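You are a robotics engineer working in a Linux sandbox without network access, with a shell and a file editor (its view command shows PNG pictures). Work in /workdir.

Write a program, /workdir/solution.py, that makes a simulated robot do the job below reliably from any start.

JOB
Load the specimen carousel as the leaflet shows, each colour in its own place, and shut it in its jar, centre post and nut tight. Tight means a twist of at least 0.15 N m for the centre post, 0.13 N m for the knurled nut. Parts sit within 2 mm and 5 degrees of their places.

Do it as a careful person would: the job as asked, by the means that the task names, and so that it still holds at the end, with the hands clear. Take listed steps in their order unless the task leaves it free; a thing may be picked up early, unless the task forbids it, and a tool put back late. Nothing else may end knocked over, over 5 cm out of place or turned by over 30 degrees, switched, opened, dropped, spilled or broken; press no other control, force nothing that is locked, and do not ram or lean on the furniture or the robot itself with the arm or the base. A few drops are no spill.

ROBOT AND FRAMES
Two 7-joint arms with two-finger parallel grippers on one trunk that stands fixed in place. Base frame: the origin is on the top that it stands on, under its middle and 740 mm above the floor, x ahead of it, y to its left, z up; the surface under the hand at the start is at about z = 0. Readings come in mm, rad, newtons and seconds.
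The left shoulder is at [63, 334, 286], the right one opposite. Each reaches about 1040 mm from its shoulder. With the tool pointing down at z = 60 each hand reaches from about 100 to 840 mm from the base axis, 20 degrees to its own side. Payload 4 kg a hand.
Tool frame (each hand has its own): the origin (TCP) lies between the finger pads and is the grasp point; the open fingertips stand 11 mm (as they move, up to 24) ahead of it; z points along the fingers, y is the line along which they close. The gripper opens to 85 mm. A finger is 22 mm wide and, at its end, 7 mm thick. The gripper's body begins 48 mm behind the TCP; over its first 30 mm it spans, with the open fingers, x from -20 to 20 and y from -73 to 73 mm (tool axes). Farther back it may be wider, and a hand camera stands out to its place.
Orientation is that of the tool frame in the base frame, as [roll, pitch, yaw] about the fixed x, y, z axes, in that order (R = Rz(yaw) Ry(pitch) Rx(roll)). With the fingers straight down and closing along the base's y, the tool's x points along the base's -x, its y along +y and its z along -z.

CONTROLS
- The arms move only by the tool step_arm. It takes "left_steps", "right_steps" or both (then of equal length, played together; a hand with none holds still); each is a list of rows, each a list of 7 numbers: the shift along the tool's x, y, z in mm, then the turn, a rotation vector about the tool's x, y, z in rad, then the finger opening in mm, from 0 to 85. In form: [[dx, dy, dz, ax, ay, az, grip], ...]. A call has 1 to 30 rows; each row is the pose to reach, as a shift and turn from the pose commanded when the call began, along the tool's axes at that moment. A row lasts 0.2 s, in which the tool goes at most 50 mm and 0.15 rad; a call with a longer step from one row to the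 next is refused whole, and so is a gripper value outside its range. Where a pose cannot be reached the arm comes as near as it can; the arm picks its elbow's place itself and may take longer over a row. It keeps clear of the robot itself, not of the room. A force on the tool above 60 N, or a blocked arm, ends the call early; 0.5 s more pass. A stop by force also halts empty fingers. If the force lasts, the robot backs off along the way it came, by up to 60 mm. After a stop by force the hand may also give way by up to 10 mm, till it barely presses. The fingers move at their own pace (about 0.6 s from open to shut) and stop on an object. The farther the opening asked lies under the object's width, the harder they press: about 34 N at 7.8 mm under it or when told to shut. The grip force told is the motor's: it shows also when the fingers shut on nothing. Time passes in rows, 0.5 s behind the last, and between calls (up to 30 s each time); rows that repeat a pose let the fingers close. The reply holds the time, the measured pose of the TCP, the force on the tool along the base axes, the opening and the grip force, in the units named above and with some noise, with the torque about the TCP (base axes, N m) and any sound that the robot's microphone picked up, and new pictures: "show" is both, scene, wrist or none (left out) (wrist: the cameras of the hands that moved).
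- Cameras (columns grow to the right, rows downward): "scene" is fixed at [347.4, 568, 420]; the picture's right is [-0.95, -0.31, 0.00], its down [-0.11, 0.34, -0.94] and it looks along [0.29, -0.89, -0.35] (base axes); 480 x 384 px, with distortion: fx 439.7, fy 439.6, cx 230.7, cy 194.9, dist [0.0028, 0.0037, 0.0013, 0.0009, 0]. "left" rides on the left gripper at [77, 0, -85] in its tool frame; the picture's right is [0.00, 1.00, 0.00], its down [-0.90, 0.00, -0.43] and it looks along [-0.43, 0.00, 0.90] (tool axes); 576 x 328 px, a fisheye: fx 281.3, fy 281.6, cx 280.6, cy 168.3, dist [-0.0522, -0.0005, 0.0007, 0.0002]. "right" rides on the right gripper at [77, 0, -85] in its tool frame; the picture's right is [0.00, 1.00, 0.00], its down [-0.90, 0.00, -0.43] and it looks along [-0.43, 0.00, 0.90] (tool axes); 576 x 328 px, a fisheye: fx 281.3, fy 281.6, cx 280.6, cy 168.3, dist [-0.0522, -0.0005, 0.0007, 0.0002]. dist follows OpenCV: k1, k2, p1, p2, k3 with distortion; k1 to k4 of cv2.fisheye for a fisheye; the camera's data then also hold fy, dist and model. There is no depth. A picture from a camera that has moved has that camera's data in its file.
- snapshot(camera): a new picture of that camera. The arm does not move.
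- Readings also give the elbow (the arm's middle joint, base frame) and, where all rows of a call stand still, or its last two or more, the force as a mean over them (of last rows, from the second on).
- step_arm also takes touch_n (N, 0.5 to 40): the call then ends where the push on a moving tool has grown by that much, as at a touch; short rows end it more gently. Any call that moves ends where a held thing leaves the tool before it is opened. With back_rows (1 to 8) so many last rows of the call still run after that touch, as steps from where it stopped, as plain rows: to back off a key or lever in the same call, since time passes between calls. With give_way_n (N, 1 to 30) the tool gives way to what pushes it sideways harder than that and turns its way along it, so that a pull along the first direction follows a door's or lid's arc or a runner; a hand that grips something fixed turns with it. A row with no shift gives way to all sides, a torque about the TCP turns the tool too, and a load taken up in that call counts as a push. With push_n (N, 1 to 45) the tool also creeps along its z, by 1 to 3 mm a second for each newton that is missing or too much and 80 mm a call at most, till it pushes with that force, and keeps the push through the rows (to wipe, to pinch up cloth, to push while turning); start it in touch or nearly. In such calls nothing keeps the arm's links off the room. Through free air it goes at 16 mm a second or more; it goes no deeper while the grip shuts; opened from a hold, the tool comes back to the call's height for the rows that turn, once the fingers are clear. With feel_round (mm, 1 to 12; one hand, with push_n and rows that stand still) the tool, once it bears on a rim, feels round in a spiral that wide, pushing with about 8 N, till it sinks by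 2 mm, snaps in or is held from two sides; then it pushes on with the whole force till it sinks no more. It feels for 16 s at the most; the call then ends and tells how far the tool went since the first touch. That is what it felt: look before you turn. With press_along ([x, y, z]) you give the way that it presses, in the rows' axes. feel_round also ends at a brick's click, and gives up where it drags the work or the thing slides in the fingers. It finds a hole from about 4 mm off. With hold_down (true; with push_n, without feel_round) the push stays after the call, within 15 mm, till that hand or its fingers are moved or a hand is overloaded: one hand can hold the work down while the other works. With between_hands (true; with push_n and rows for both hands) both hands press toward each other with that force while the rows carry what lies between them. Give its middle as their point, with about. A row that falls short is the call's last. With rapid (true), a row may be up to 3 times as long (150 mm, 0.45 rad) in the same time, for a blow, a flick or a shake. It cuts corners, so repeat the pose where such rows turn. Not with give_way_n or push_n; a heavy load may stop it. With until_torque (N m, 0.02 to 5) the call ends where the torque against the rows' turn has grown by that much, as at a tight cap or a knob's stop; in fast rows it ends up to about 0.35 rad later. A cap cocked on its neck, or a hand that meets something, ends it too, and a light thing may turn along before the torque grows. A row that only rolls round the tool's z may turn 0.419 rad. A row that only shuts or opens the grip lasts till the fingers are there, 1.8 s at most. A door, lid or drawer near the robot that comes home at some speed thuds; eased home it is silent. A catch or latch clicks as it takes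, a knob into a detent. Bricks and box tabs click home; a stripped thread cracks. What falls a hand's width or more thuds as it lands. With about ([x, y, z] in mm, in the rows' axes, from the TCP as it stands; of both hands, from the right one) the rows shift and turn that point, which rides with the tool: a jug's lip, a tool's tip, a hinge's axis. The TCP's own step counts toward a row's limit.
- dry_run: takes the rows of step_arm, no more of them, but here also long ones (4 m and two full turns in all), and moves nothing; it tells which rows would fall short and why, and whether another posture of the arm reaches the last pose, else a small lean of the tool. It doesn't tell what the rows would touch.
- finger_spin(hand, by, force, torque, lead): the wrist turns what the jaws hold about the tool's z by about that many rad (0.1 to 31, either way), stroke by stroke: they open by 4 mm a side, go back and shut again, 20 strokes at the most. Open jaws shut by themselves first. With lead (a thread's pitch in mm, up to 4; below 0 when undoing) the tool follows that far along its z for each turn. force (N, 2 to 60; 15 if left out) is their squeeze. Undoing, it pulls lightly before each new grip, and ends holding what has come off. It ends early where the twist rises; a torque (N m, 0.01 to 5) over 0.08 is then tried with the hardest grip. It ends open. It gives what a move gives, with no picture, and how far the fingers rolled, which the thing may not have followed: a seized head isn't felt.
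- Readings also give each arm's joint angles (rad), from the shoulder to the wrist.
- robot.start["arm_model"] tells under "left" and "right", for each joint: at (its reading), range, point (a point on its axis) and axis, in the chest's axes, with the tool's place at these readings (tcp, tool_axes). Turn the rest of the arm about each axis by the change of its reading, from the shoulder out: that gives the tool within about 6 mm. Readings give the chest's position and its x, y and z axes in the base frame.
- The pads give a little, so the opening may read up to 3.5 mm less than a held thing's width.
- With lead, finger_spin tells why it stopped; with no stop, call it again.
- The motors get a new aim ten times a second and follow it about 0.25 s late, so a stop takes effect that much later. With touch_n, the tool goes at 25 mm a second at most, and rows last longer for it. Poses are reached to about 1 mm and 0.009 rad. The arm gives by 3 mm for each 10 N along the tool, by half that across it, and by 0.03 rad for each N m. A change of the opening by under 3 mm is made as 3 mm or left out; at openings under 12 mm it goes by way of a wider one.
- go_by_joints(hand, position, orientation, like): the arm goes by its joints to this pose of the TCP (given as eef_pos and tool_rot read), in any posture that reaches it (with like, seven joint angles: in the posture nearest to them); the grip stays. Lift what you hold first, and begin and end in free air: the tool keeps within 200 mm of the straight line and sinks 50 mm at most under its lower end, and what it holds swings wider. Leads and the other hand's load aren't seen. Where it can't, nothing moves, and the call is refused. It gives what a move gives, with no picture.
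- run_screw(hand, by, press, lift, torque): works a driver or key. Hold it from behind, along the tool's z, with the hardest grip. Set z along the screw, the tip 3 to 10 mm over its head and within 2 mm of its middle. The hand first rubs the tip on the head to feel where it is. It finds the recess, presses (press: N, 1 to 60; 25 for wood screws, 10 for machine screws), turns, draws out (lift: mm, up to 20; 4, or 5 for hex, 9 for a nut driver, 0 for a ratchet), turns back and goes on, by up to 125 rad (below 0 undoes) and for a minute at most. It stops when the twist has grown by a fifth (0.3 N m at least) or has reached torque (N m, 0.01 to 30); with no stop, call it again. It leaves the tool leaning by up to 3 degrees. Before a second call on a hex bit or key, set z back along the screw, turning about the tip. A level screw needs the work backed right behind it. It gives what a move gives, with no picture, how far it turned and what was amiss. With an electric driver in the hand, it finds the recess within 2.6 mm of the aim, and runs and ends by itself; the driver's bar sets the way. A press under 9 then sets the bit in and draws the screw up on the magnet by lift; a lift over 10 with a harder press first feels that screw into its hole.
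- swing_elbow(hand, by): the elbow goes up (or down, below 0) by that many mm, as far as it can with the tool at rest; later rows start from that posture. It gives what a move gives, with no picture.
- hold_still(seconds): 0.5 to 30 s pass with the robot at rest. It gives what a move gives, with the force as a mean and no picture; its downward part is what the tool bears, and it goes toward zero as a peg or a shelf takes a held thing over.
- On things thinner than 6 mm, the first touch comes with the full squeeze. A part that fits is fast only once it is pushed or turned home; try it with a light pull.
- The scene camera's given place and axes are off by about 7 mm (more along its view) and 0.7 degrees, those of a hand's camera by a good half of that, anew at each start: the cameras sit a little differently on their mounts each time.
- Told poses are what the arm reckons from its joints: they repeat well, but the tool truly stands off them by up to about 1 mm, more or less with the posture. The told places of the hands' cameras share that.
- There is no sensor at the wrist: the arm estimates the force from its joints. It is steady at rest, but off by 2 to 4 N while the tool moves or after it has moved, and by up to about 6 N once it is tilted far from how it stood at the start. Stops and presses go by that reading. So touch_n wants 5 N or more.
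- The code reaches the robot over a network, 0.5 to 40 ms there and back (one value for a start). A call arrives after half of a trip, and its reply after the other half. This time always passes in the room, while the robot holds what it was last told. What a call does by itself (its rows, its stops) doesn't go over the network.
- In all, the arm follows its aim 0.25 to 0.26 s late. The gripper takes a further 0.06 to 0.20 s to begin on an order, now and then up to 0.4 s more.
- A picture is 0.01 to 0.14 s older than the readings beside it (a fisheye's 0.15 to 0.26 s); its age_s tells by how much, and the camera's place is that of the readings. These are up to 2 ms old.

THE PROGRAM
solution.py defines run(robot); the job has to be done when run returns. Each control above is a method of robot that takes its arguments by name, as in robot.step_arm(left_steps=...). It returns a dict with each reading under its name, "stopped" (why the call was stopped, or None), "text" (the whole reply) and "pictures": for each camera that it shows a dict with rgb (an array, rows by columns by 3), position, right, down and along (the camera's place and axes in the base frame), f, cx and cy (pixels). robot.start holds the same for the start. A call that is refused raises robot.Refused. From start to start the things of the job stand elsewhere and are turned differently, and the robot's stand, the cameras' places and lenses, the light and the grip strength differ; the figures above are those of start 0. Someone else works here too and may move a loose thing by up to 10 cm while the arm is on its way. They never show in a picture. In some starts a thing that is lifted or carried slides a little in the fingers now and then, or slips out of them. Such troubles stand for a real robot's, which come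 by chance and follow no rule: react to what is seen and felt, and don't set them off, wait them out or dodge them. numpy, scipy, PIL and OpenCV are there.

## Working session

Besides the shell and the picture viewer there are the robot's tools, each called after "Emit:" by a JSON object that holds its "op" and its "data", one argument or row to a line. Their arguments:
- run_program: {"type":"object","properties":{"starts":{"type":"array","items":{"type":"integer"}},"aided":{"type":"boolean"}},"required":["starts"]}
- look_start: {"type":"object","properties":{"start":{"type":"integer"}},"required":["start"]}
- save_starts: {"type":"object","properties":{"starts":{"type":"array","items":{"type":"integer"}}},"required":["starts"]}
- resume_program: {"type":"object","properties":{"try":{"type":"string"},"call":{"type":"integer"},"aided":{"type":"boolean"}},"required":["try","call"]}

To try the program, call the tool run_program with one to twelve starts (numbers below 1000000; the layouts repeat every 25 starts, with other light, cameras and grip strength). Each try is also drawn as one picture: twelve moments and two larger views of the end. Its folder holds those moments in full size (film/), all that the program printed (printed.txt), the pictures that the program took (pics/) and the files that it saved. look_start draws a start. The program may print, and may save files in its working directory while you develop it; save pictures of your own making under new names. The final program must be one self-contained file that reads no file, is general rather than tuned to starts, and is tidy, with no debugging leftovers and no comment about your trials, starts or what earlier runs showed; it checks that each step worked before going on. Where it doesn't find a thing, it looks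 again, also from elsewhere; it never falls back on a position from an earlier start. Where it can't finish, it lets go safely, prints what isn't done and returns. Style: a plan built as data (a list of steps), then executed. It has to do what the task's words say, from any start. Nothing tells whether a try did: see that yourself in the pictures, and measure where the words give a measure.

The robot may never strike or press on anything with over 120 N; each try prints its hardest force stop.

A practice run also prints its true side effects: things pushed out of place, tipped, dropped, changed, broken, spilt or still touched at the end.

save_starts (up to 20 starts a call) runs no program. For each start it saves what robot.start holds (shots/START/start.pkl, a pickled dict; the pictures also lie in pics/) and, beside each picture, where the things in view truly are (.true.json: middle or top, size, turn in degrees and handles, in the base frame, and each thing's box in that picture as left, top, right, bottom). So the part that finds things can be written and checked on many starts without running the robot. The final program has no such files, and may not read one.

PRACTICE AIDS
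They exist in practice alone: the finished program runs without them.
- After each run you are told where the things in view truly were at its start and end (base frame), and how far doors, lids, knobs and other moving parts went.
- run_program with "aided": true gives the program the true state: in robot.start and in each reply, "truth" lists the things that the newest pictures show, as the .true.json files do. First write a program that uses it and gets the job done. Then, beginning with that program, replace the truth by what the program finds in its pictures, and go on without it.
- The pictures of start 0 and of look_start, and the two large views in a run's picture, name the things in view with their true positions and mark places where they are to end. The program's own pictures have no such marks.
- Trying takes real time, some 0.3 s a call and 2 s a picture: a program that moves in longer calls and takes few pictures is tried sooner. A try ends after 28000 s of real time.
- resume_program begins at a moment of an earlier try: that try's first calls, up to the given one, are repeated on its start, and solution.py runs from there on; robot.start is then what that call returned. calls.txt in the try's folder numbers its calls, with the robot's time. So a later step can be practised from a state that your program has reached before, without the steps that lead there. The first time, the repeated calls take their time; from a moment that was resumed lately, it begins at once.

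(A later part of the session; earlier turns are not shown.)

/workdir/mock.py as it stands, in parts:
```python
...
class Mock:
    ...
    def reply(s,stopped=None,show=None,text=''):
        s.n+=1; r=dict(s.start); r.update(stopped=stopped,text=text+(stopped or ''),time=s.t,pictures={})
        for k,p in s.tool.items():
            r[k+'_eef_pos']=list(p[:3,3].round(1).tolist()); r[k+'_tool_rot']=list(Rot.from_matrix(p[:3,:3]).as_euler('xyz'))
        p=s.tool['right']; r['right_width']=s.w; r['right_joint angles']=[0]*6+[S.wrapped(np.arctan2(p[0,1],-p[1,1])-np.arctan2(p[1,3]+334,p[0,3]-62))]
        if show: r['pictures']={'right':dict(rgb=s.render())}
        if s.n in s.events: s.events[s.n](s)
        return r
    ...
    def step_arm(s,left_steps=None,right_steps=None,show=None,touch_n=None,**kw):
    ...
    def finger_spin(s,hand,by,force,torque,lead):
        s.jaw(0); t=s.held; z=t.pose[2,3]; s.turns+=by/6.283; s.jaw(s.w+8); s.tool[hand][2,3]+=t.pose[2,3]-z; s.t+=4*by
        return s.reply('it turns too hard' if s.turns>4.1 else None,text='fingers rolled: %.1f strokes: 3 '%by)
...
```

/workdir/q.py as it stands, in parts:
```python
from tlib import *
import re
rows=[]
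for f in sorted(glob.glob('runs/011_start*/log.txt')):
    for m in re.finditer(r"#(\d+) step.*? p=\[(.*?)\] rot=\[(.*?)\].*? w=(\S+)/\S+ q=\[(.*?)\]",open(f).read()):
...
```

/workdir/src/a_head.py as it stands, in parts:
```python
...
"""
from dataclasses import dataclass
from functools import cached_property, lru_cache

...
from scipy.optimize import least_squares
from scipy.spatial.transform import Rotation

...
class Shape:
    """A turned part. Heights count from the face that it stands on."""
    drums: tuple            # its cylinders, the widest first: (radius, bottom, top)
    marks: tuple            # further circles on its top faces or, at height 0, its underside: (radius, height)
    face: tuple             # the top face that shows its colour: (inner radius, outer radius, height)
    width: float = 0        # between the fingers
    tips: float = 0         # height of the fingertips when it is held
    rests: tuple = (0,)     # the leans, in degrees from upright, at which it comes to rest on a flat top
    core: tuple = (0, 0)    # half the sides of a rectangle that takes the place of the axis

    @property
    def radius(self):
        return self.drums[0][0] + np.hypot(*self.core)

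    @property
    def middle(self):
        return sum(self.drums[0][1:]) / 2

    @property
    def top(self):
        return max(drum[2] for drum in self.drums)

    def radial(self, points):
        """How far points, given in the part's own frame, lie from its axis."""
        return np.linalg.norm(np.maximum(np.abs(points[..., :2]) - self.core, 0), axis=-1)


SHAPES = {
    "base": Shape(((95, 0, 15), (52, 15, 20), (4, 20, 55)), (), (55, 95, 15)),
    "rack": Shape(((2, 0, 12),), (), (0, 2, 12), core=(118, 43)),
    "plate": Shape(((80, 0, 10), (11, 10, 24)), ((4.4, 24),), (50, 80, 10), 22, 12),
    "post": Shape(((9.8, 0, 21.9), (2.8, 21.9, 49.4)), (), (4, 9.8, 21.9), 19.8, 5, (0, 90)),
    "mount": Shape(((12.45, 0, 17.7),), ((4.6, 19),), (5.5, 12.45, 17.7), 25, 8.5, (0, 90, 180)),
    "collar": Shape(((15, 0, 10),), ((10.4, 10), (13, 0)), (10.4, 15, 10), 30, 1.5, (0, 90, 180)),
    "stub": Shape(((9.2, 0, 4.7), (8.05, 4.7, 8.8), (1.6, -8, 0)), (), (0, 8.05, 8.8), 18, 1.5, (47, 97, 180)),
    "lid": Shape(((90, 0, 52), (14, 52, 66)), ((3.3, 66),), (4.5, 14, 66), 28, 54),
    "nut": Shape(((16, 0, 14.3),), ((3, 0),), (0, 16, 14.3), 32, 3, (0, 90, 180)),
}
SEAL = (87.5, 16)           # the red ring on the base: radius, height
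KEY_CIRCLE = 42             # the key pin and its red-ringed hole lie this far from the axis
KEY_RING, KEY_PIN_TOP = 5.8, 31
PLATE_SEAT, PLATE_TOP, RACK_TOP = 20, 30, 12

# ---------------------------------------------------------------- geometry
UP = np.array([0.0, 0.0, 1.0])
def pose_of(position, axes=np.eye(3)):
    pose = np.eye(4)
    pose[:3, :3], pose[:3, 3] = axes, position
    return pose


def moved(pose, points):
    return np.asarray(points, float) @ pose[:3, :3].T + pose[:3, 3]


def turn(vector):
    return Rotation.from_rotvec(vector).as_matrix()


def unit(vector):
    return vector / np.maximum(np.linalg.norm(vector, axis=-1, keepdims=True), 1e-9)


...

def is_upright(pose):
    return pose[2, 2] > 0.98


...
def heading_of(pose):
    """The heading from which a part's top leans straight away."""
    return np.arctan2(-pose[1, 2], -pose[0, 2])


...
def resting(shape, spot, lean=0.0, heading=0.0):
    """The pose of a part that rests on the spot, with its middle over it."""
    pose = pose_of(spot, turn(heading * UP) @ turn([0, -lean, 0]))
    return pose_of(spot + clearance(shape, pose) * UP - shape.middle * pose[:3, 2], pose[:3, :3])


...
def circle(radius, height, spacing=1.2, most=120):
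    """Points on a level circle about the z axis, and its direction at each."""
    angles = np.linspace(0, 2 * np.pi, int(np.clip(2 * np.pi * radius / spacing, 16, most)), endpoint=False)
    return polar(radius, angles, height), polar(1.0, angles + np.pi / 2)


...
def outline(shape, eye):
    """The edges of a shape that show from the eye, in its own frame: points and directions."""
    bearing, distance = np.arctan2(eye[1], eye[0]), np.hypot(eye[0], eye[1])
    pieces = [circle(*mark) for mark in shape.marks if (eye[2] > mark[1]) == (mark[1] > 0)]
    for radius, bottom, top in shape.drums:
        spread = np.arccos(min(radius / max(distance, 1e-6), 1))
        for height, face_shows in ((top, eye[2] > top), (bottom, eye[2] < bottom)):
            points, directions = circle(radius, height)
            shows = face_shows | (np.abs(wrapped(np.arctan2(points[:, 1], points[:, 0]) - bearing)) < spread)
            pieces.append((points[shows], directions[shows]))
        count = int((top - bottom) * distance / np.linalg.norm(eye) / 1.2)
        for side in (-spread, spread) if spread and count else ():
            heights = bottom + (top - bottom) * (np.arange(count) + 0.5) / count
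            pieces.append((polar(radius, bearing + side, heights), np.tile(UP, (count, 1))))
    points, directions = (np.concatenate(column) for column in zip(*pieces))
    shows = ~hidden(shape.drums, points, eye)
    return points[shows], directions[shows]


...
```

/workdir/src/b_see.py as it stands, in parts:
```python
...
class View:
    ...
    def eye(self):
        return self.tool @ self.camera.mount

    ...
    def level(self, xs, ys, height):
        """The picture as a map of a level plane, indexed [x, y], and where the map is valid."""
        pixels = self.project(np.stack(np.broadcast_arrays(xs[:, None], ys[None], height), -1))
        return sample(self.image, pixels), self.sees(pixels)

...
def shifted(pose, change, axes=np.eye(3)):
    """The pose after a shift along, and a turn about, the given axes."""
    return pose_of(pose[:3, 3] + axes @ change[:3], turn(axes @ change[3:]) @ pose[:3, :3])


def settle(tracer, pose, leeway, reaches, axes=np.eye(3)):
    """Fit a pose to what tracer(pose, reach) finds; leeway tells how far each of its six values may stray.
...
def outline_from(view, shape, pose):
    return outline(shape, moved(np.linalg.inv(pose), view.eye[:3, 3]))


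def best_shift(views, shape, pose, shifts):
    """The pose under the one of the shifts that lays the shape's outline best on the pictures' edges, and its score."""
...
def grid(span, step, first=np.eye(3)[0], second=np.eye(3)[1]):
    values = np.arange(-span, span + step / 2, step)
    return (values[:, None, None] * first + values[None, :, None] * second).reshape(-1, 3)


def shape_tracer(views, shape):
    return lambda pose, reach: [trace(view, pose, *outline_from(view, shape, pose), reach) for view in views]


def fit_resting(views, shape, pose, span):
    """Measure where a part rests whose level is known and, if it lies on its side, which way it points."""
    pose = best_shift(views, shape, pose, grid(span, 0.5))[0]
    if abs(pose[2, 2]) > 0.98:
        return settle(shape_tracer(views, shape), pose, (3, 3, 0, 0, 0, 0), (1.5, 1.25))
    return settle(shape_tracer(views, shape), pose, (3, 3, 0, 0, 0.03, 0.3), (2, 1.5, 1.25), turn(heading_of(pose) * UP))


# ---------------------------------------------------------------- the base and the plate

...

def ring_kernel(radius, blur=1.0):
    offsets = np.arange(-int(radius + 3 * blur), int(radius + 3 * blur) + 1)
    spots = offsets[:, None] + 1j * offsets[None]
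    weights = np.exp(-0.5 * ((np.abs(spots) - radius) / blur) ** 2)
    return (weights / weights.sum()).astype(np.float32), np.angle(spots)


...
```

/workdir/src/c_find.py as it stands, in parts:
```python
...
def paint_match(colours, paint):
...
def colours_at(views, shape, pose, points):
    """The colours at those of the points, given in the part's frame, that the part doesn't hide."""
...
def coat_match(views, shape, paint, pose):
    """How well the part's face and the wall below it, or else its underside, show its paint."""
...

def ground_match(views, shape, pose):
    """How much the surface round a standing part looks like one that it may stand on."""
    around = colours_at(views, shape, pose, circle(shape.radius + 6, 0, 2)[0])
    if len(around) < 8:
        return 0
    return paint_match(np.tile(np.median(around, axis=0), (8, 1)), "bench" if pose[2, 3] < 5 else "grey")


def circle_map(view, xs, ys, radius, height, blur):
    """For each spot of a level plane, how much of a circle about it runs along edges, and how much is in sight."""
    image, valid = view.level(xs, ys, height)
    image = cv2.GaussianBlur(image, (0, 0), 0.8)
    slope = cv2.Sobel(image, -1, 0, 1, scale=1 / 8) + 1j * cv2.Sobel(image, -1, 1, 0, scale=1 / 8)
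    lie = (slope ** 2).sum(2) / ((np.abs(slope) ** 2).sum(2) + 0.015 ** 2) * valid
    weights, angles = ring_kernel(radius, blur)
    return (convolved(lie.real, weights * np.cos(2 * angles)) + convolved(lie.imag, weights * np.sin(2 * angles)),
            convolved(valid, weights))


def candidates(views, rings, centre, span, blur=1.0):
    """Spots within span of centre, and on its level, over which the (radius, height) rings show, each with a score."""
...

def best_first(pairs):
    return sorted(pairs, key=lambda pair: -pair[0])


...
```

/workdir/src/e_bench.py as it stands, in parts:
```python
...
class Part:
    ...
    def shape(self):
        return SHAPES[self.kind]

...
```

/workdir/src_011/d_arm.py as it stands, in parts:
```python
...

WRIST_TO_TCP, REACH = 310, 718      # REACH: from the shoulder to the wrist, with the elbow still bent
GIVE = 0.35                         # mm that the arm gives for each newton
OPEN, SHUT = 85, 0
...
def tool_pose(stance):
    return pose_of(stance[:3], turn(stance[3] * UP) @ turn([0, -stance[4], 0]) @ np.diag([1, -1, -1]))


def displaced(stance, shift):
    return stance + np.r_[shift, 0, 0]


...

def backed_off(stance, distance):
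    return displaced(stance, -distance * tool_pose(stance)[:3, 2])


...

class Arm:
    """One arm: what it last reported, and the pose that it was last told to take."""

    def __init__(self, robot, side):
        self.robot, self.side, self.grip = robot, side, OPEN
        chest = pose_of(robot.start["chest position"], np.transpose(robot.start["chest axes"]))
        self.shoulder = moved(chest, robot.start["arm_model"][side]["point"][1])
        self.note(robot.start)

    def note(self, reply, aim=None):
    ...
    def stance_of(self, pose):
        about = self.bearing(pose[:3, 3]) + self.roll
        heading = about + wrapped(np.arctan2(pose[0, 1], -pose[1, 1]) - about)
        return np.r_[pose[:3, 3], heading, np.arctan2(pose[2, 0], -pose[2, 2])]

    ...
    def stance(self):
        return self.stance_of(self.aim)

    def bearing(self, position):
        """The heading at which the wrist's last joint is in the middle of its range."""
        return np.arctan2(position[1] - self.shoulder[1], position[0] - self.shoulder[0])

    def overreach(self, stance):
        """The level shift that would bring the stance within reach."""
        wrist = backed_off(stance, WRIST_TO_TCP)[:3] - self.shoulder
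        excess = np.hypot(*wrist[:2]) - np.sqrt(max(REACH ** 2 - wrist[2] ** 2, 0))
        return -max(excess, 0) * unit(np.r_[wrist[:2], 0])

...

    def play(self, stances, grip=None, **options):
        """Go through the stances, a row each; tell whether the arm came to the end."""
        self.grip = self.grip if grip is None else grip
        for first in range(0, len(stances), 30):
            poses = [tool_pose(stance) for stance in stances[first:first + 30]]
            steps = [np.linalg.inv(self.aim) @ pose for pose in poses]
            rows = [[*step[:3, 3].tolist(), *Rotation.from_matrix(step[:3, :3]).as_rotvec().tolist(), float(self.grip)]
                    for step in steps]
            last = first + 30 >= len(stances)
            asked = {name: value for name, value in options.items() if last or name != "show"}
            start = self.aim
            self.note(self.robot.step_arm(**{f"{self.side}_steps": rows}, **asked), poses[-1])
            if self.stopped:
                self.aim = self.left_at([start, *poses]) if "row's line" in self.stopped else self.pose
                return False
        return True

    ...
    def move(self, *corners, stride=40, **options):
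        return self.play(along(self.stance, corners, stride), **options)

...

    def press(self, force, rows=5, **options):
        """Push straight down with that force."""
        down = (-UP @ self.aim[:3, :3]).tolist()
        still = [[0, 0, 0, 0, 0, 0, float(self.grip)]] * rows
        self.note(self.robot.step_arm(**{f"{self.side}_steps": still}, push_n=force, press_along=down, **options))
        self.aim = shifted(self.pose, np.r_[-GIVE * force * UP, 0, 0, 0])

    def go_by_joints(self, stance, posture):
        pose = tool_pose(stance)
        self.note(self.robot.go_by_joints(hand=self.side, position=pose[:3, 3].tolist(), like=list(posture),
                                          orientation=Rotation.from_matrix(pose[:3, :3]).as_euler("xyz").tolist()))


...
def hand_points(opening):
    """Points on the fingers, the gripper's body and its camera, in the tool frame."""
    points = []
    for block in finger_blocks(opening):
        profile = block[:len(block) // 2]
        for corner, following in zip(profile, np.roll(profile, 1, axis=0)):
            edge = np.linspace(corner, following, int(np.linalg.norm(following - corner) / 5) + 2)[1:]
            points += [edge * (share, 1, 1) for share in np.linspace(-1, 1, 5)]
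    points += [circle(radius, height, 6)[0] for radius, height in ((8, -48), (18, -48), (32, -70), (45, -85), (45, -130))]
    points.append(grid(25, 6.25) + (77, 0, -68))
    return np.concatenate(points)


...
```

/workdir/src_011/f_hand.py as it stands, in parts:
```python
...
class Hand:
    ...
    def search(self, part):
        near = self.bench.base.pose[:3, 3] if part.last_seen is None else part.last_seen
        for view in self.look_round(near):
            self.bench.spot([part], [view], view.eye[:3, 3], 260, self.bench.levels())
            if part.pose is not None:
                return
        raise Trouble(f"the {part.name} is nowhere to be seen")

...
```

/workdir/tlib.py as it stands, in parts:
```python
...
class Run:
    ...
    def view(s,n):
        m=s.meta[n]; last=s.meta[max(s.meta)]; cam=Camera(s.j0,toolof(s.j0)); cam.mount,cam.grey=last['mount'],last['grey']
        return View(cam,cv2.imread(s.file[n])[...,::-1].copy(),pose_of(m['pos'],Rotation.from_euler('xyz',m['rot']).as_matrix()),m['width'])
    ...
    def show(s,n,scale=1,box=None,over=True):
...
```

View /workdir/v/f13.png

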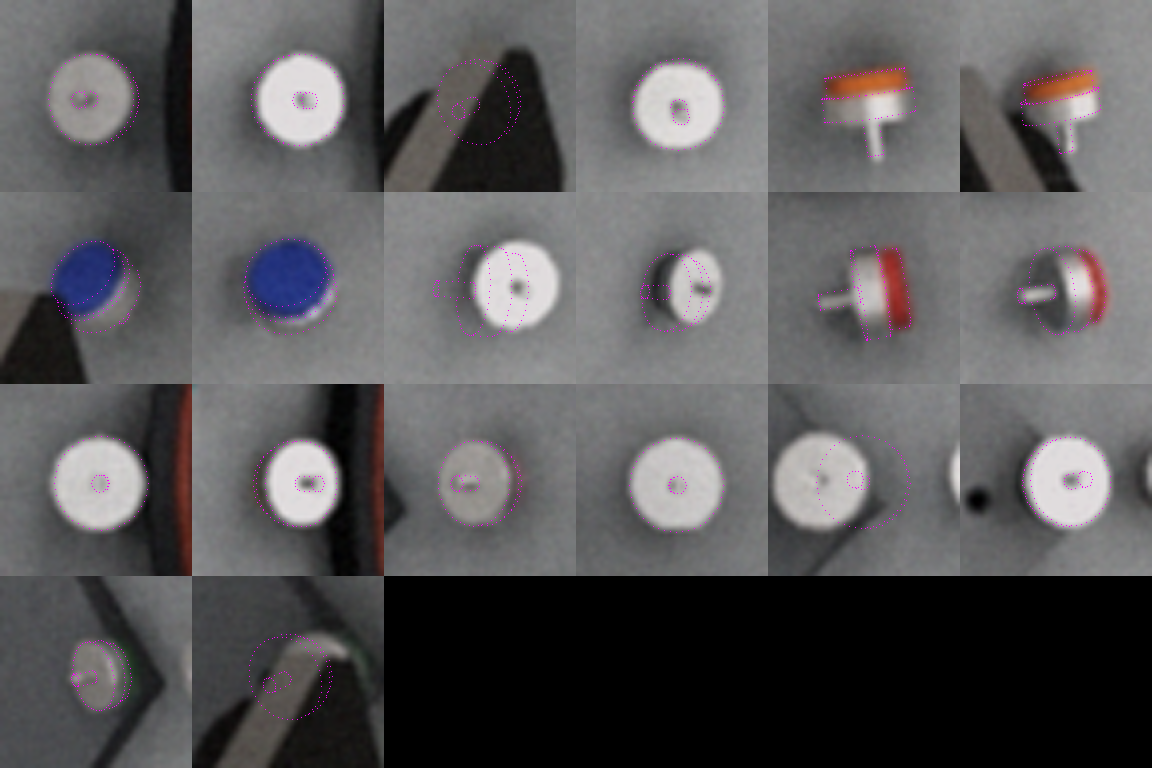

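```bash
cd /workdir && grep -n -B3 "skip white" runs/012_start15/log.txt | cut -c1-420; python3 - <<'EOF'
p='src/a_head.py'; s=open(p).read()
s=s.replace('''    rests: tuple = (0,)     # the leans''','''    slant: float = 0        # how far the fingers may be out of line with it when it is put in
    rests: tuple = (0,)     # the leans''')
a=s.index('SHAPES = {'); b=s.index('SEAL = ')
s=s[:a]+'''SHAPES = {
    "base": Shape(((95, 0, 15), (52, 15, 20), (4, 20, 55)), (), (55, 95, 15)),
    "rack": Shape(((2, 0, 12),), (), (0, 2, 12), core=(118, 43)),
    "plate": Shape(((80, 0, 10), (11, 10, 24)), ((4.4, 24),), (50, 80, 10), 22, 12, 0.35),
    "post": Shape(((9.8, 0, 21.9), (2.8, 21.9, 49.4)), (), (4, 9.8, 21.9), 19.8, 5, 0.04, (0, 90)),
    "mount": Shape(((12.45, 0, 17.7),), ((4.6, 19),), (5.5, 12.45, 17.7), 25, 8.5, 0.04, (0, 90, 180)),
    "collar": Shape(((15, 0, 10),), ((10.4, 10), (13, 0)), (10.4, 15, 10), 30, 1.5, 0.04, (0, 90, 180)),
    "stub": Shape(((9.2, 0, 4.7), (8.05, 4.7, 8.8), (1.6, -8, 0)), (), (0, 8.05, 8.8), 18, 1.5, 0.15, (47, 97, 180)),
    "lid": Shape(((90, 0, 52), (14, 52, 66)), ((3.3, 66),), (4.5, 14, 66), 28, 54, 0.35),
    "nut": Shape(((16, 0, 14.3),), ((3, 0),), (0, 16, 14.3), 32, 3, 0.04, (0, 90, 180)),
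}
'''+s[b:]
s=s.replace("PLATE_SEAT, PLATE_TOP, RACK_TOP = 20, 30, 12","PLATE_SEAT, PLATE_TOP, RACK_TOP = 20, 30, 12\nRACK_HOLES = (192, 48)      # the sides of the rectangle on which they lie")
s=s.replace("from dataclasses import dataclass\n","import re\nfrom dataclasses import dataclass, field\n").replace("from scipy.spatial.transform","from scipy.spatial import ConvexHull\nfrom scipy.spatial.transform")
s=s.replace('''def is_upright(pose):
    return pose[2, 2] > 0.98
''','''def distance(first, second):
    return np.linalg.norm(first[:3, 3] - second[:3, 3])


def best_first(ranked):
    return sorted(ranked, key=lambda entry: -entry[0])


def cheapest(options, further_cost, limit=np.inf):
    """The choice among the (cost, choice) options that costs least in all, if that is under the limit."""
    best = None
    for cost, choice in sorted(options, key=lambda option: option[0]):
        if cost >= limit:
            break
        cost += further_cost(choice)
        if cost < limit:
            limit, best = cost, choice
    return best


def is_upright(pose):
    return pose[2, 2] > 0.98
''')
s=s.replace('''    bearing, distance = np.arctan2(eye[1], eye[0]), np.hypot(eye[0], eye[1])''','''    bearing, off_axis = np.arctan2(eye[1], eye[0]), np.hypot(eye[0], eye[1])''').replace("radius / max(distance, 1e-6)","radius / max(off_axis, 1e-6)").replace("(top - bottom) * distance /","(top - bottom) * off_axis /")
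open(p,'w').write(s)

p='src/b_see.py'; s=open(p).read()
a=s.index('def fit_resting'); b=s.index('# ---------------------------------------------------------------- the base and the plate')
s=s[:a]+'''def fit_resting(views, shape, pose, span, swing=0.06):
    """Measure where a part rests whose level is known and, if it leans, which way it points."""
    pose = best_shift(views, shape, pose, grid(span, 0.5))[0]
    if abs(pose[2, 2]) > 0.98:
        return settle(shape_tracer(views, shape), pose, (3, 3, 0, 0, 0, 0), (1.5, 1.25))
    return settle(shape_tracer(views, shape), pose, (3, 3, 0, 0, 0.02, swing), (2, 1.5, 1.25), turn(heading_of(pose) * UP))


'''+s[b:]
s=s.replace('''def ring_kernel(''','''def hole_near(view, spot):
    """Where the plate's dark pin hole near the spot lies, or None if it doesn't show."""
    xs, ys = (np.arange(-4, 4.1, 0.25) + c for c in spot[:2])
    image, valid = view.level(xs, ys, spot[2] - HOLE_SHADE)
    grey = image.mean(2)
    dark = np.maximum((np.median(grey) + grey.min()) / 2 - grey, 0)
    if not valid.all() or grey.min() > 0.6 * np.median(grey) or dark[1:-1, 1:-1].sum() < 0.98 * dark.sum():
        return None
    return np.array([dark.sum(1) @ xs / dark.sum(), dark.sum(0) @ ys / dark.sum(), spot[2]])


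def ring_kernel(''')
open(p,'w').write(s)
p='src/a_head.py'; s=open(p).read()
s=s.replace("RACK_HOLES =","HOLE_SHADE = 2.3            # the dark part of a pin hole begins this far under the plate's top\nRACK_HOLES =")
open(p,'w').write(s)

p='src/c_find.py'; s=open(p).read()
a=s.index('def ground_match'); b=s.index('def circle_map')
s=s[:a]+'''def ground_match(views, shape, spot):
    """How much the surface round a part looks like one that it may rest on."""
    around = colours_at(views, shape, pose_of(spot), circle(shape.radius + 6, 0, 2)[0])
    if len(around) < 8:
        return 0
    return paint_match(np.tile(np.median(around, axis=0), (8, 1)), "bench" if spot[2] < 5 else "grey")


'''+s[b:]
a=s.index('def best_first')
s=s[:a]+'''def standing_candidates(views, shape, centre, span):
    return candidates(views, [shape.face[1:], *(mark for mark in shape.marks if mark[1])], centre, span)


def fallen_candidates(views, shape, centre, span):
    return candidates(views, [(0.85 * shape.radius, 0.8 * min(shape.radius, shape.top))], centre, span, 2.0)


def standing_sightings(views, shape, paint, spots):
    """The poses at these spots that suit a standing part of this shape and paint, each with its merit."""
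    found = []
    for spot in spots:
        if (len(found) < 12 and coat_match(views, shape, paint, pose_of(spot)) > 0.3
                and ground_match(views, shape, spot) > 0.3):
            pose, share = fit_resting(views, shape, pose_of(spot), 2)
            found.append((share * coat_match(views, shape, paint, pose) * ground_match(views, shape, pose[:3, 3]), pose))
    return found


def fallen_sightings(views, shape, paint, spot):
    """The poses in which a part may have fallen over near the spot, each with its merit.

    A pose that accounts for more edges than the upright one has the greater merit."""
    def edges(pose):
        return sum(len(outline_from(view, shape, pose)[0]) for view in views)

    found, ground = [], ground_match(views, shape, spot)
    for rest in (rest for rest in shape.rests if rest and ground > 0.3):
        headings = np.radians(np.arange(0, 360, 15)) if rest < 180 else [0]
        guesses = [best_shift(views, shape, resting(shape, spot, np.radians(rest), heading), grid(4, 1))
                   for heading in headings]
        for _, guess in best_first((score * coat_match(views, shape, paint, pose), pose) for pose, score in guesses)[:2]:
            pose, share = fit_resting(views, shape, guess, 0.5, 0.3)
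            weight = np.sqrt(edges(pose) / edges(pose_of(spot)))
            found.append((share * weight * coat_match(views, shape, paint, pose) * ground, pose))
    return found
'''
open(p,'w').write(s)

p='src/d_arm.py'; s=open(p).read()
s=s.replace('''WRIST_TO_TCP, REACH = 310, 718      # REACH: from the shoulder to the wrist, with the elbow still bent
''','''WRIST_TO_TCP = 310
NEAREST, REACH = 265, 718           # from the shoulder to the wrist, with some bend of the elbow to spare
''')
s=s.replace('''def displaced(stance, shift):''','''def stance_with(point, spot, heading, tilt):
    """The stance at which a point of the tool frame lies at the spot."""
    return np.r_[spot - moved(tool_pose([0, 0, 0, heading, tilt]), point), heading, tilt]


def displaced(stance, shift):''')
s=s.replace('''def backed_off(stance, distance):
    return displaced(stance, -distance * tool_pose(stance)[:3, 2])''','''def backed_off(stance, length):
    return displaced(stance, -length * tool_pose(stance)[:3, 2])''')
a=s.index('    def overreach'); b=s.index('    def play')
s=s[:a]+'''    def wrist(self, stance):
        return backed_off(stance, WRIST_TO_TCP)[:3] - self.shoulder

    def reaches(self, stance):
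        """Whether the arm can take the stance with its wrist in range and without letting its elbow down outward."""
        swing, tilt = stance[3] - self.bearing(stance[:3]), stance[4]
        return (abs(swing) < 2.6 - 0.8 * abs(tilt) and swing * tilt < 0.6
                and NEAREST < np.linalg.norm(self.wrist(stance)) <= REACH)

    def within_reach(self, stance):
        wrist = self.wrist(stance)
        excess = np.hypot(*wrist[:2]) - np.sqrt(max(REACH ** 2 - wrist[2] ** 2, 0))
        return displaced(stance, -max(excess, 0) * unit(np.r_[wrist[:2], 0]))

'''+s[b:]
a=s.index('    def press'); b=s.index('    def go_by_joints')
s=s[:a]+'''    def feel_round(self, force):
        """Press straight down, feeling round for the way in, and then let the push off."""
        down = (-UP @ self.aim[:3, :3]).tolist()
        still = [[0, 0, 0, 0, 0, 0, float(self.grip)]] * 5
        self.note(self.robot.step_arm(**{f"{self.side}_steps": still}, push_n=force, press_along=down, feel_round=4))
        if not self.stopped:
            self.aim = shifted(self.pose, np.r_[-GIVE * force * UP, 0, 0, 0])
            self.move(self.stance_of(self.pose))

    def spin(self, by, force, torque, pitch):
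        """Turn what is between the fingers along its thread; tell how far the fingers rolled."""
        self.note(self.robot.finger_spin(hand=self.side, by=by, force=force, torque=torque, lead=pitch * np.sign(by)))
        self.grip = self.width
        return abs(number_after("fingers rolled:", self.reply["text"]))

'''+s[b:]
s=s.replace('''class Arm:''','''def number_after(words, text):
    found = re.search(words + r" *(-?\\d+\\.?\\d*)", text)
    return float(found[1]) if found else 0.0


class Arm:''')
s=s.replace('''    points += [circle(radius, height, 6)[0] for radius, height in ((8, -48), (18, -48), (32, -70), (45, -85), (45, -130))]''','''    body = ((8, -48), (18, -48), (32, -70), (45, -85), (45, -130), (50, -220), (50, -WRIST_TO_TCP))
    points += [circle(radius, height, 6)[0] for radius, height in body]''')
s=s.replace('"""Points on the fingers, the gripper\'s body and its camera, in the tool frame."""','"""Points on the fingers, the gripper\'s body, its camera and the wrist, in the tool frame."""')
open(p,'w').write(s)
EOF
grep -h "feel_round" runs/011_*/log.txt | sed -e 's/q=\[[^]]*\]//' -e 's/.*Tz=//' | cut -c1-260 | sort | awk '{$1="";$2=""; print}' | sed -e 's/[0-9.]\+/N/g' | sort | uniq -c
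```

```text
90-[415]   #44 step[5] {'show': 'wrist'} t=126.5 p=[436.9, -42.6, 82.7] rot=[3.14, 0.002, 2.061] F=[-2.1, 1.1, 0.3] Tz=-0.08 w=30.1/0 q=[ 0.5  0.7 -0.2  1.7  0.2  0.8  1.3] stops so far: 1, the hardest at 60 N
91-[415] measure white stub shift [0.45 2.04 0.  ] share 0.47 paint 1.00
92-[425]   #45 step[10] {'touch_n': 8} t=128.9 p=[437.0, -40.4, 52.9] rot=[3.133, 0.0, 2.061] F=[-2.7, -0.5, 1.7] Tz=-0.04 w=30.1/0 q=[ 0.5  0.7 -0.2  1.7  0.2  0.7  1.2] stops so far: 1, the hardest at 60 N stopped in row 9 (right hand): the force on the tool changed by as much as was asked; the commanded pose now lies on the row's line, as far along as the tool got
93:[425] skip white stub the fingers met something on their way to the white stub
      4   the right tool went since the first touch: [-N, -N, -N]
      8   the right tool went since the first touch: [-N, -N, -N] stopped in row N (right hand): it sank and bears again, or is held from two sides; the commanded pose is now the measured one
      2   the right tool went since the first touch: [-N, -N, N]
      1   the right tool went since the first touch: [-N, N, -N]
      9   the right tool went since the first touch: [-N, N, -N] stopped in row N (right hand): it sank and bears again, or is held from two sides; the commanded pose is now the measured one
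      1   the right tool went since the first touch: [N, -N, -N]
      2   the right tool went since the first touch: [N, -N, -N] stopped in row N (right hand): it sank and bears again, or is held from two sides; the commanded pose is now the measured one
      4   the right tool went since the first touch: [N, N, -N] stopped in row N (right hand): it sank and bears again, or is held from two sides; the commanded pose is now the measured one
```

```bash
cd /workdir; ls; wc -l src/*.py; cat build.sh; cat src/a_head.py
```

```text
__pycache__
build.sh
camlib.py
choose.py
dev.py
dims.py
ex1.py
ex2.py
ex3.py
ex4.py
ex5.py
fitlib.py
geo1.py
geo2.pkl
geo2.py
geo3.py
layouts.txt
leaf.py
mlib.py
mock.py
mont.py
pics
q.py
runs
shots
solution.py
src
src_011
start0
t1.py
t2.py
t3.py
t4.py
t5.py
t6.py
t7.py
t8.py
tlib.py
up.py
v
  207 src/a_head.py
  318 src/b_see.py
  125 src/c_find.py
  183 src/d_arm.py
   94 src/e_bench.py
  235 src/f_hand.py
  154 src/g_job.py
   69 src/h_plan.py
 1385 total
#!/bin/bash
# ./build.sh        -> development solution.py ; ./build.sh final -> tidy solution.py
cd /workdir
if [ "$1" = final ]; then cat src/[a-y]_*.py | grep -v '# dev$' > solution.py
else (cat src/[a-y]_*.py dev.py; echo "LAYOUTS = $(cat layouts.txt)"; cat ${1:-choose.py}) > solution.py; fi
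python3 -m py_compile solution.py && python3 -m pyflakes solution.py 2>/dev/null; wc -l solution.py
"""Load the specimen carousel as its leaflet shows and shut it in its jar.

The right hand does the work and looks with its own camera. Every part is a turned shape, so it is
found and measured by fitting its outline to the edges in the pictures. Lengths are in mm, and a
pose is a 4 x 4 matrix in the base frame.
"""
import re
from dataclasses import dataclass, field
from functools import cached_property, lru_cache

import cv2
import numpy as np
from scipy.ndimage import gaussian_filter1d, maximum_filter
from scipy.optimize import least_squares
from scipy.spatial import ConvexHull
from scipy.spatial.transform import Rotation

# ---------------------------------------------------------------- the parts


@dataclass(frozen=True)
class Shape:
    """A turned part. Heights count from the face that it stands on."""
    drums: tuple            # its cylinders, the widest first: (radius, bottom, top)
    marks: tuple            # further circles on its top faces or, at height 0, its underside: (radius, height)
    face: tuple             # the top face that shows its colour: (inner radius, outer radius, height)
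    width: float = 0        # between the fingers
    tips: float = 0         # height of the fingertips when it is held
    slant: float = 0        # how far the fingers may be out of line with it when it is put in
    rests: tuple = (0,)     # the leans, in degrees from upright, at which it comes to rest on a flat top
    core: tuple = (0, 0)    # half the sides of a rectangle that takes the place of the axis

    @property
    def radius(self):
        return self.drums[0][0] + np.hypot(*self.core)

    @property
    def middle(self):
        return sum(self.drums[0][1:]) / 2

    @property
    def top(self):
        return max(drum[2] for drum in self.drums)

    def radial(self, points):
        """How far points, given in the part's own frame, lie from its axis."""
        return np.linalg.norm(np.maximum(np.abs(points[..., :2]) - self.core, 0), axis=-1)


SHAPES = {
    "base": Shape(((95, 0, 15), (52, 15, 20), (4, 20, 55)), (), (55, 95, 15)),
    "rack": Shape(((2, 0, 12),), (), (0, 2, 12), core=(118, 43)),
    "plate": Shape(((80, 0, 10), (11, 10, 24)), ((4.4, 24),), (50, 80, 10), 22, 12, 0.35),
    "post": Shape(((9.8, 0, 21.9), (2.8, 21.9, 49.4)), (), (4, 9.8, 21.9), 19.8, 5, 0.04, (0, 90)),
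    "mount": Shape(((12.45, 0, 17.7),), ((4.6, 19),), (5.5, 12.45, 17.7), 25, 8.5, 0.04, (0, 90, 180)),
    "collar": Shape(((15, 0, 10),), ((10.4, 10), (13, 0)), (10.4, 15, 10), 30, 1.5, 0.04, (0, 90, 180)),
    "stub": Shape(((9.2, 0, 4.7), (8.05, 4.7, 8.8), (1.6, -8, 0)), (), (0, 8.05, 8.8), 18, 1.5, 0.15, (47, 97, 180)),
    "lid": Shape(((90, 0, 52), (14, 52, 66)), ((3.3, 66),), (4.5, 14, 66), 28, 54, 0.35),
    "nut": Shape(((16, 0, 14.3),), ((3, 0),), (0, 16, 14.3), 32, 3, 0.04, (0, 90, 180)),
}
SEAL = (87.5, 16)           # the red ring on the base: radius, height
KEY_CIRCLE = 42             # the key pin and its red-ringed hole lie this far from the axis
KEY_RING, KEY_PIN_TOP = 5.8, 31
PLATE_SEAT, PLATE_TOP, RACK_TOP = 20, 30, 12
HOLE_SHADE = 2.3            # the dark part of a pin hole begins this far under the plate's top
RACK_HOLES = (192, 48)      # the sides of the rectangle on which they lie

# ---------------------------------------------------------------- geometry

UP = np.array([0.0, 0.0, 1.0])


def pose_of(position, axes=np.eye(3)):
    pose = np.eye(4)
    pose[:3, :3], pose[:3, 3] = axes, position
    return pose


def moved(pose, points):
    return np.asarray(points, float) @ pose[:3, :3].T + pose[:3, 3]


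def turn(vector):
    return Rotation.from_rotvec(vector).as_matrix()


def unit(vector):
    return vector / np.maximum(np.linalg.norm(vector, axis=-1, keepdims=True), 1e-9)


def wrapped(angle):
    return (angle + np.pi) % (2 * np.pi) - np.pi


def yaw_of(pose):
    return np.arctan2(pose[1, 0], pose[0, 0])


def polar(radius, angle, height=0.0):
    return np.stack(np.broadcast_arrays(radius * np.cos(angle), radius * np.sin(angle), height), -1)


def distance(first, second):
    return np.linalg.norm(first[:3, 3] - second[:3, 3])


def best_first(ranked):
    return sorted(ranked, key=lambda entry: -entry[0])


def cheapest(options, further_cost, limit=np.inf):
    """The choice among the (cost, choice) options that costs least in all, if that is under the limit."""
    best = None
    for cost, choice in sorted(options, key=lambda option: option[0]):
        if cost >= limit:
            break
        cost += further_cost(choice)
        if cost < limit:
            limit, best = cost, choice
    return best


def is_upright(pose):
    return pose[2, 2] > 0.98


def lean_of(pose, heading):
    """How far a part's top leans away from the heading."""
    return np.arctan2(-pose[:3, 2] @ polar(1, heading), pose[2, 2])


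def heading_of(pose):
    """The heading from which a part's top leans straight away."""
    return np.arctan2(-pose[1, 2], -pose[0, 2])


def clearance(shape, pose):
    """The height of a part's middle over the top that it rests on."""
    if is_upright(pose):
        return shape.middle
    return max(radius * np.hypot(*pose[:2, 2]) - (height - shape.middle) * pose[2, 2]
               for radius, *heights in shape.drums for height in heights)


def resting(shape, spot, lean=0.0, heading=0.0):
    """The pose of a part that rests on the spot, with its middle over it."""
    pose = pose_of(spot, turn(heading * UP) @ turn([0, -lean, 0]))
    return pose_of(spot + clearance(shape, pose) * UP - shape.middle * pose[:3, 2], pose[:3, :3])


def spot_under(shape, pose):
    return moved(pose, shape.middle * UP) - clearance(shape, pose) * UP


def circle(radius, height, spacing=1.2, most=120):
    """Points on a level circle about the z axis, and its direction at each."""
    angles = np.linspace(0, 2 * np.pi, int(np.clip(2 * np.pi * radius / spacing, 16, most)), endpoint=False)
    return polar(radius, angles, height), polar(1.0, angles + np.pi / 2)


def hidden(drums, points, eye):
    """Which points the drums hide from the eye, all in the drums' own frame."""
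    ray = eye - points
    covered = np.zeros(len(points), bool)
    rise = np.where(np.abs(ray[:, 2]) < 1e-6, 1e-6, ray[:, 2])
    nearest = -(points[:, :2] * ray[:, :2]).sum(1) / np.maximum((ray[:, :2] ** 2).sum(1), 1e-9)
    for radius, bottom, top in drums:
        ends = (np.array([[bottom + 0.2], [top - 0.2]]) - points[:, 2]) / rise
        first, last = np.maximum(ends.min(0), 0), np.minimum(ends.max(0), 1)
        closest = points[:, :2] + np.clip(nearest, first, last)[:, None] * ray[:, :2]
        covered |= (first < last) & (np.linalg.norm(closest, axis=1) < radius - 0.2)
    return covered


def outline(shape, eye):
    """The edges of a shape that show from the eye, in its own frame: points and directions."""
    bearing, off_axis = np.arctan2(eye[1], eye[0]), np.hypot(eye[0], eye[1])
    pieces = [circle(*mark) for mark in shape.marks if (eye[2] > mark[1]) == (mark[1] > 0)]
    for radius, bottom, top in shape.drums:
        spread = np.arccos(min(radius / max(off_axis, 1e-6), 1))
        for height, face_shows in ((top, eye[2] > top), (bottom, eye[2] < bottom)):
            points, directions = circle(radius, height)
            shows = face_shows | (np.abs(wrapped(np.arctan2(points[:, 1], points[:, 0]) - bearing)) < spread)
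            pieces.append((points[shows], directions[shows]))
        count = int((top - bottom) * off_axis / np.linalg.norm(eye) / 1.2)
        for side in (-spread, spread) if spread and count else ():
            heights = bottom + (top - bottom) * (np.arange(count) + 0.5) / count
            pieces.append((polar(radius, bearing + side, heights), np.tile(UP, (count, 1))))
    points, directions = (np.concatenate(column) for column in zip(*pieces))
    shows = ~hidden(shape.drums, points, eye)
    return points[shows], directions[shows]


def tip_lead(opening):
    """How far the fingertips stand ahead of the TCP; they swing on links 57 mm long."""
    return np.sqrt(57 ** 2 - (opening / 2 - 5) ** 2) - 32.4


def finger_blocks(opening):
    """The corners of the convex blocks that make up both fingers, in the tool frame."""
    gap, tip = opening / 2, tip_lead(opening)
    profiles = [(11, [(gap, tip), (gap + 8, tip), (gap + 15, tip - 16), (gap + 16, tip - 40), (gap, tip - 40)]),
                (14, [(gap, tip - 38), (gap + 16, tip - 34), (gap + 33, tip - 46), (gap + 33, tip - 60), (gap, tip - 60)]),
                (20, [(gap + 1, tip - 40), (gap + 14, tip - 40), (22, -78), (5, -78)]),
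                (11, [(gap + 20, tip - 48), (gap + 33, tip - 46), (72, -68 - opening / 5), (50, -85)])]
    return [np.array([(x, side * y, z) for x in (-half, half) for y, z in profile])
            for half, profile in profiles for side in (-1, 1)]
```

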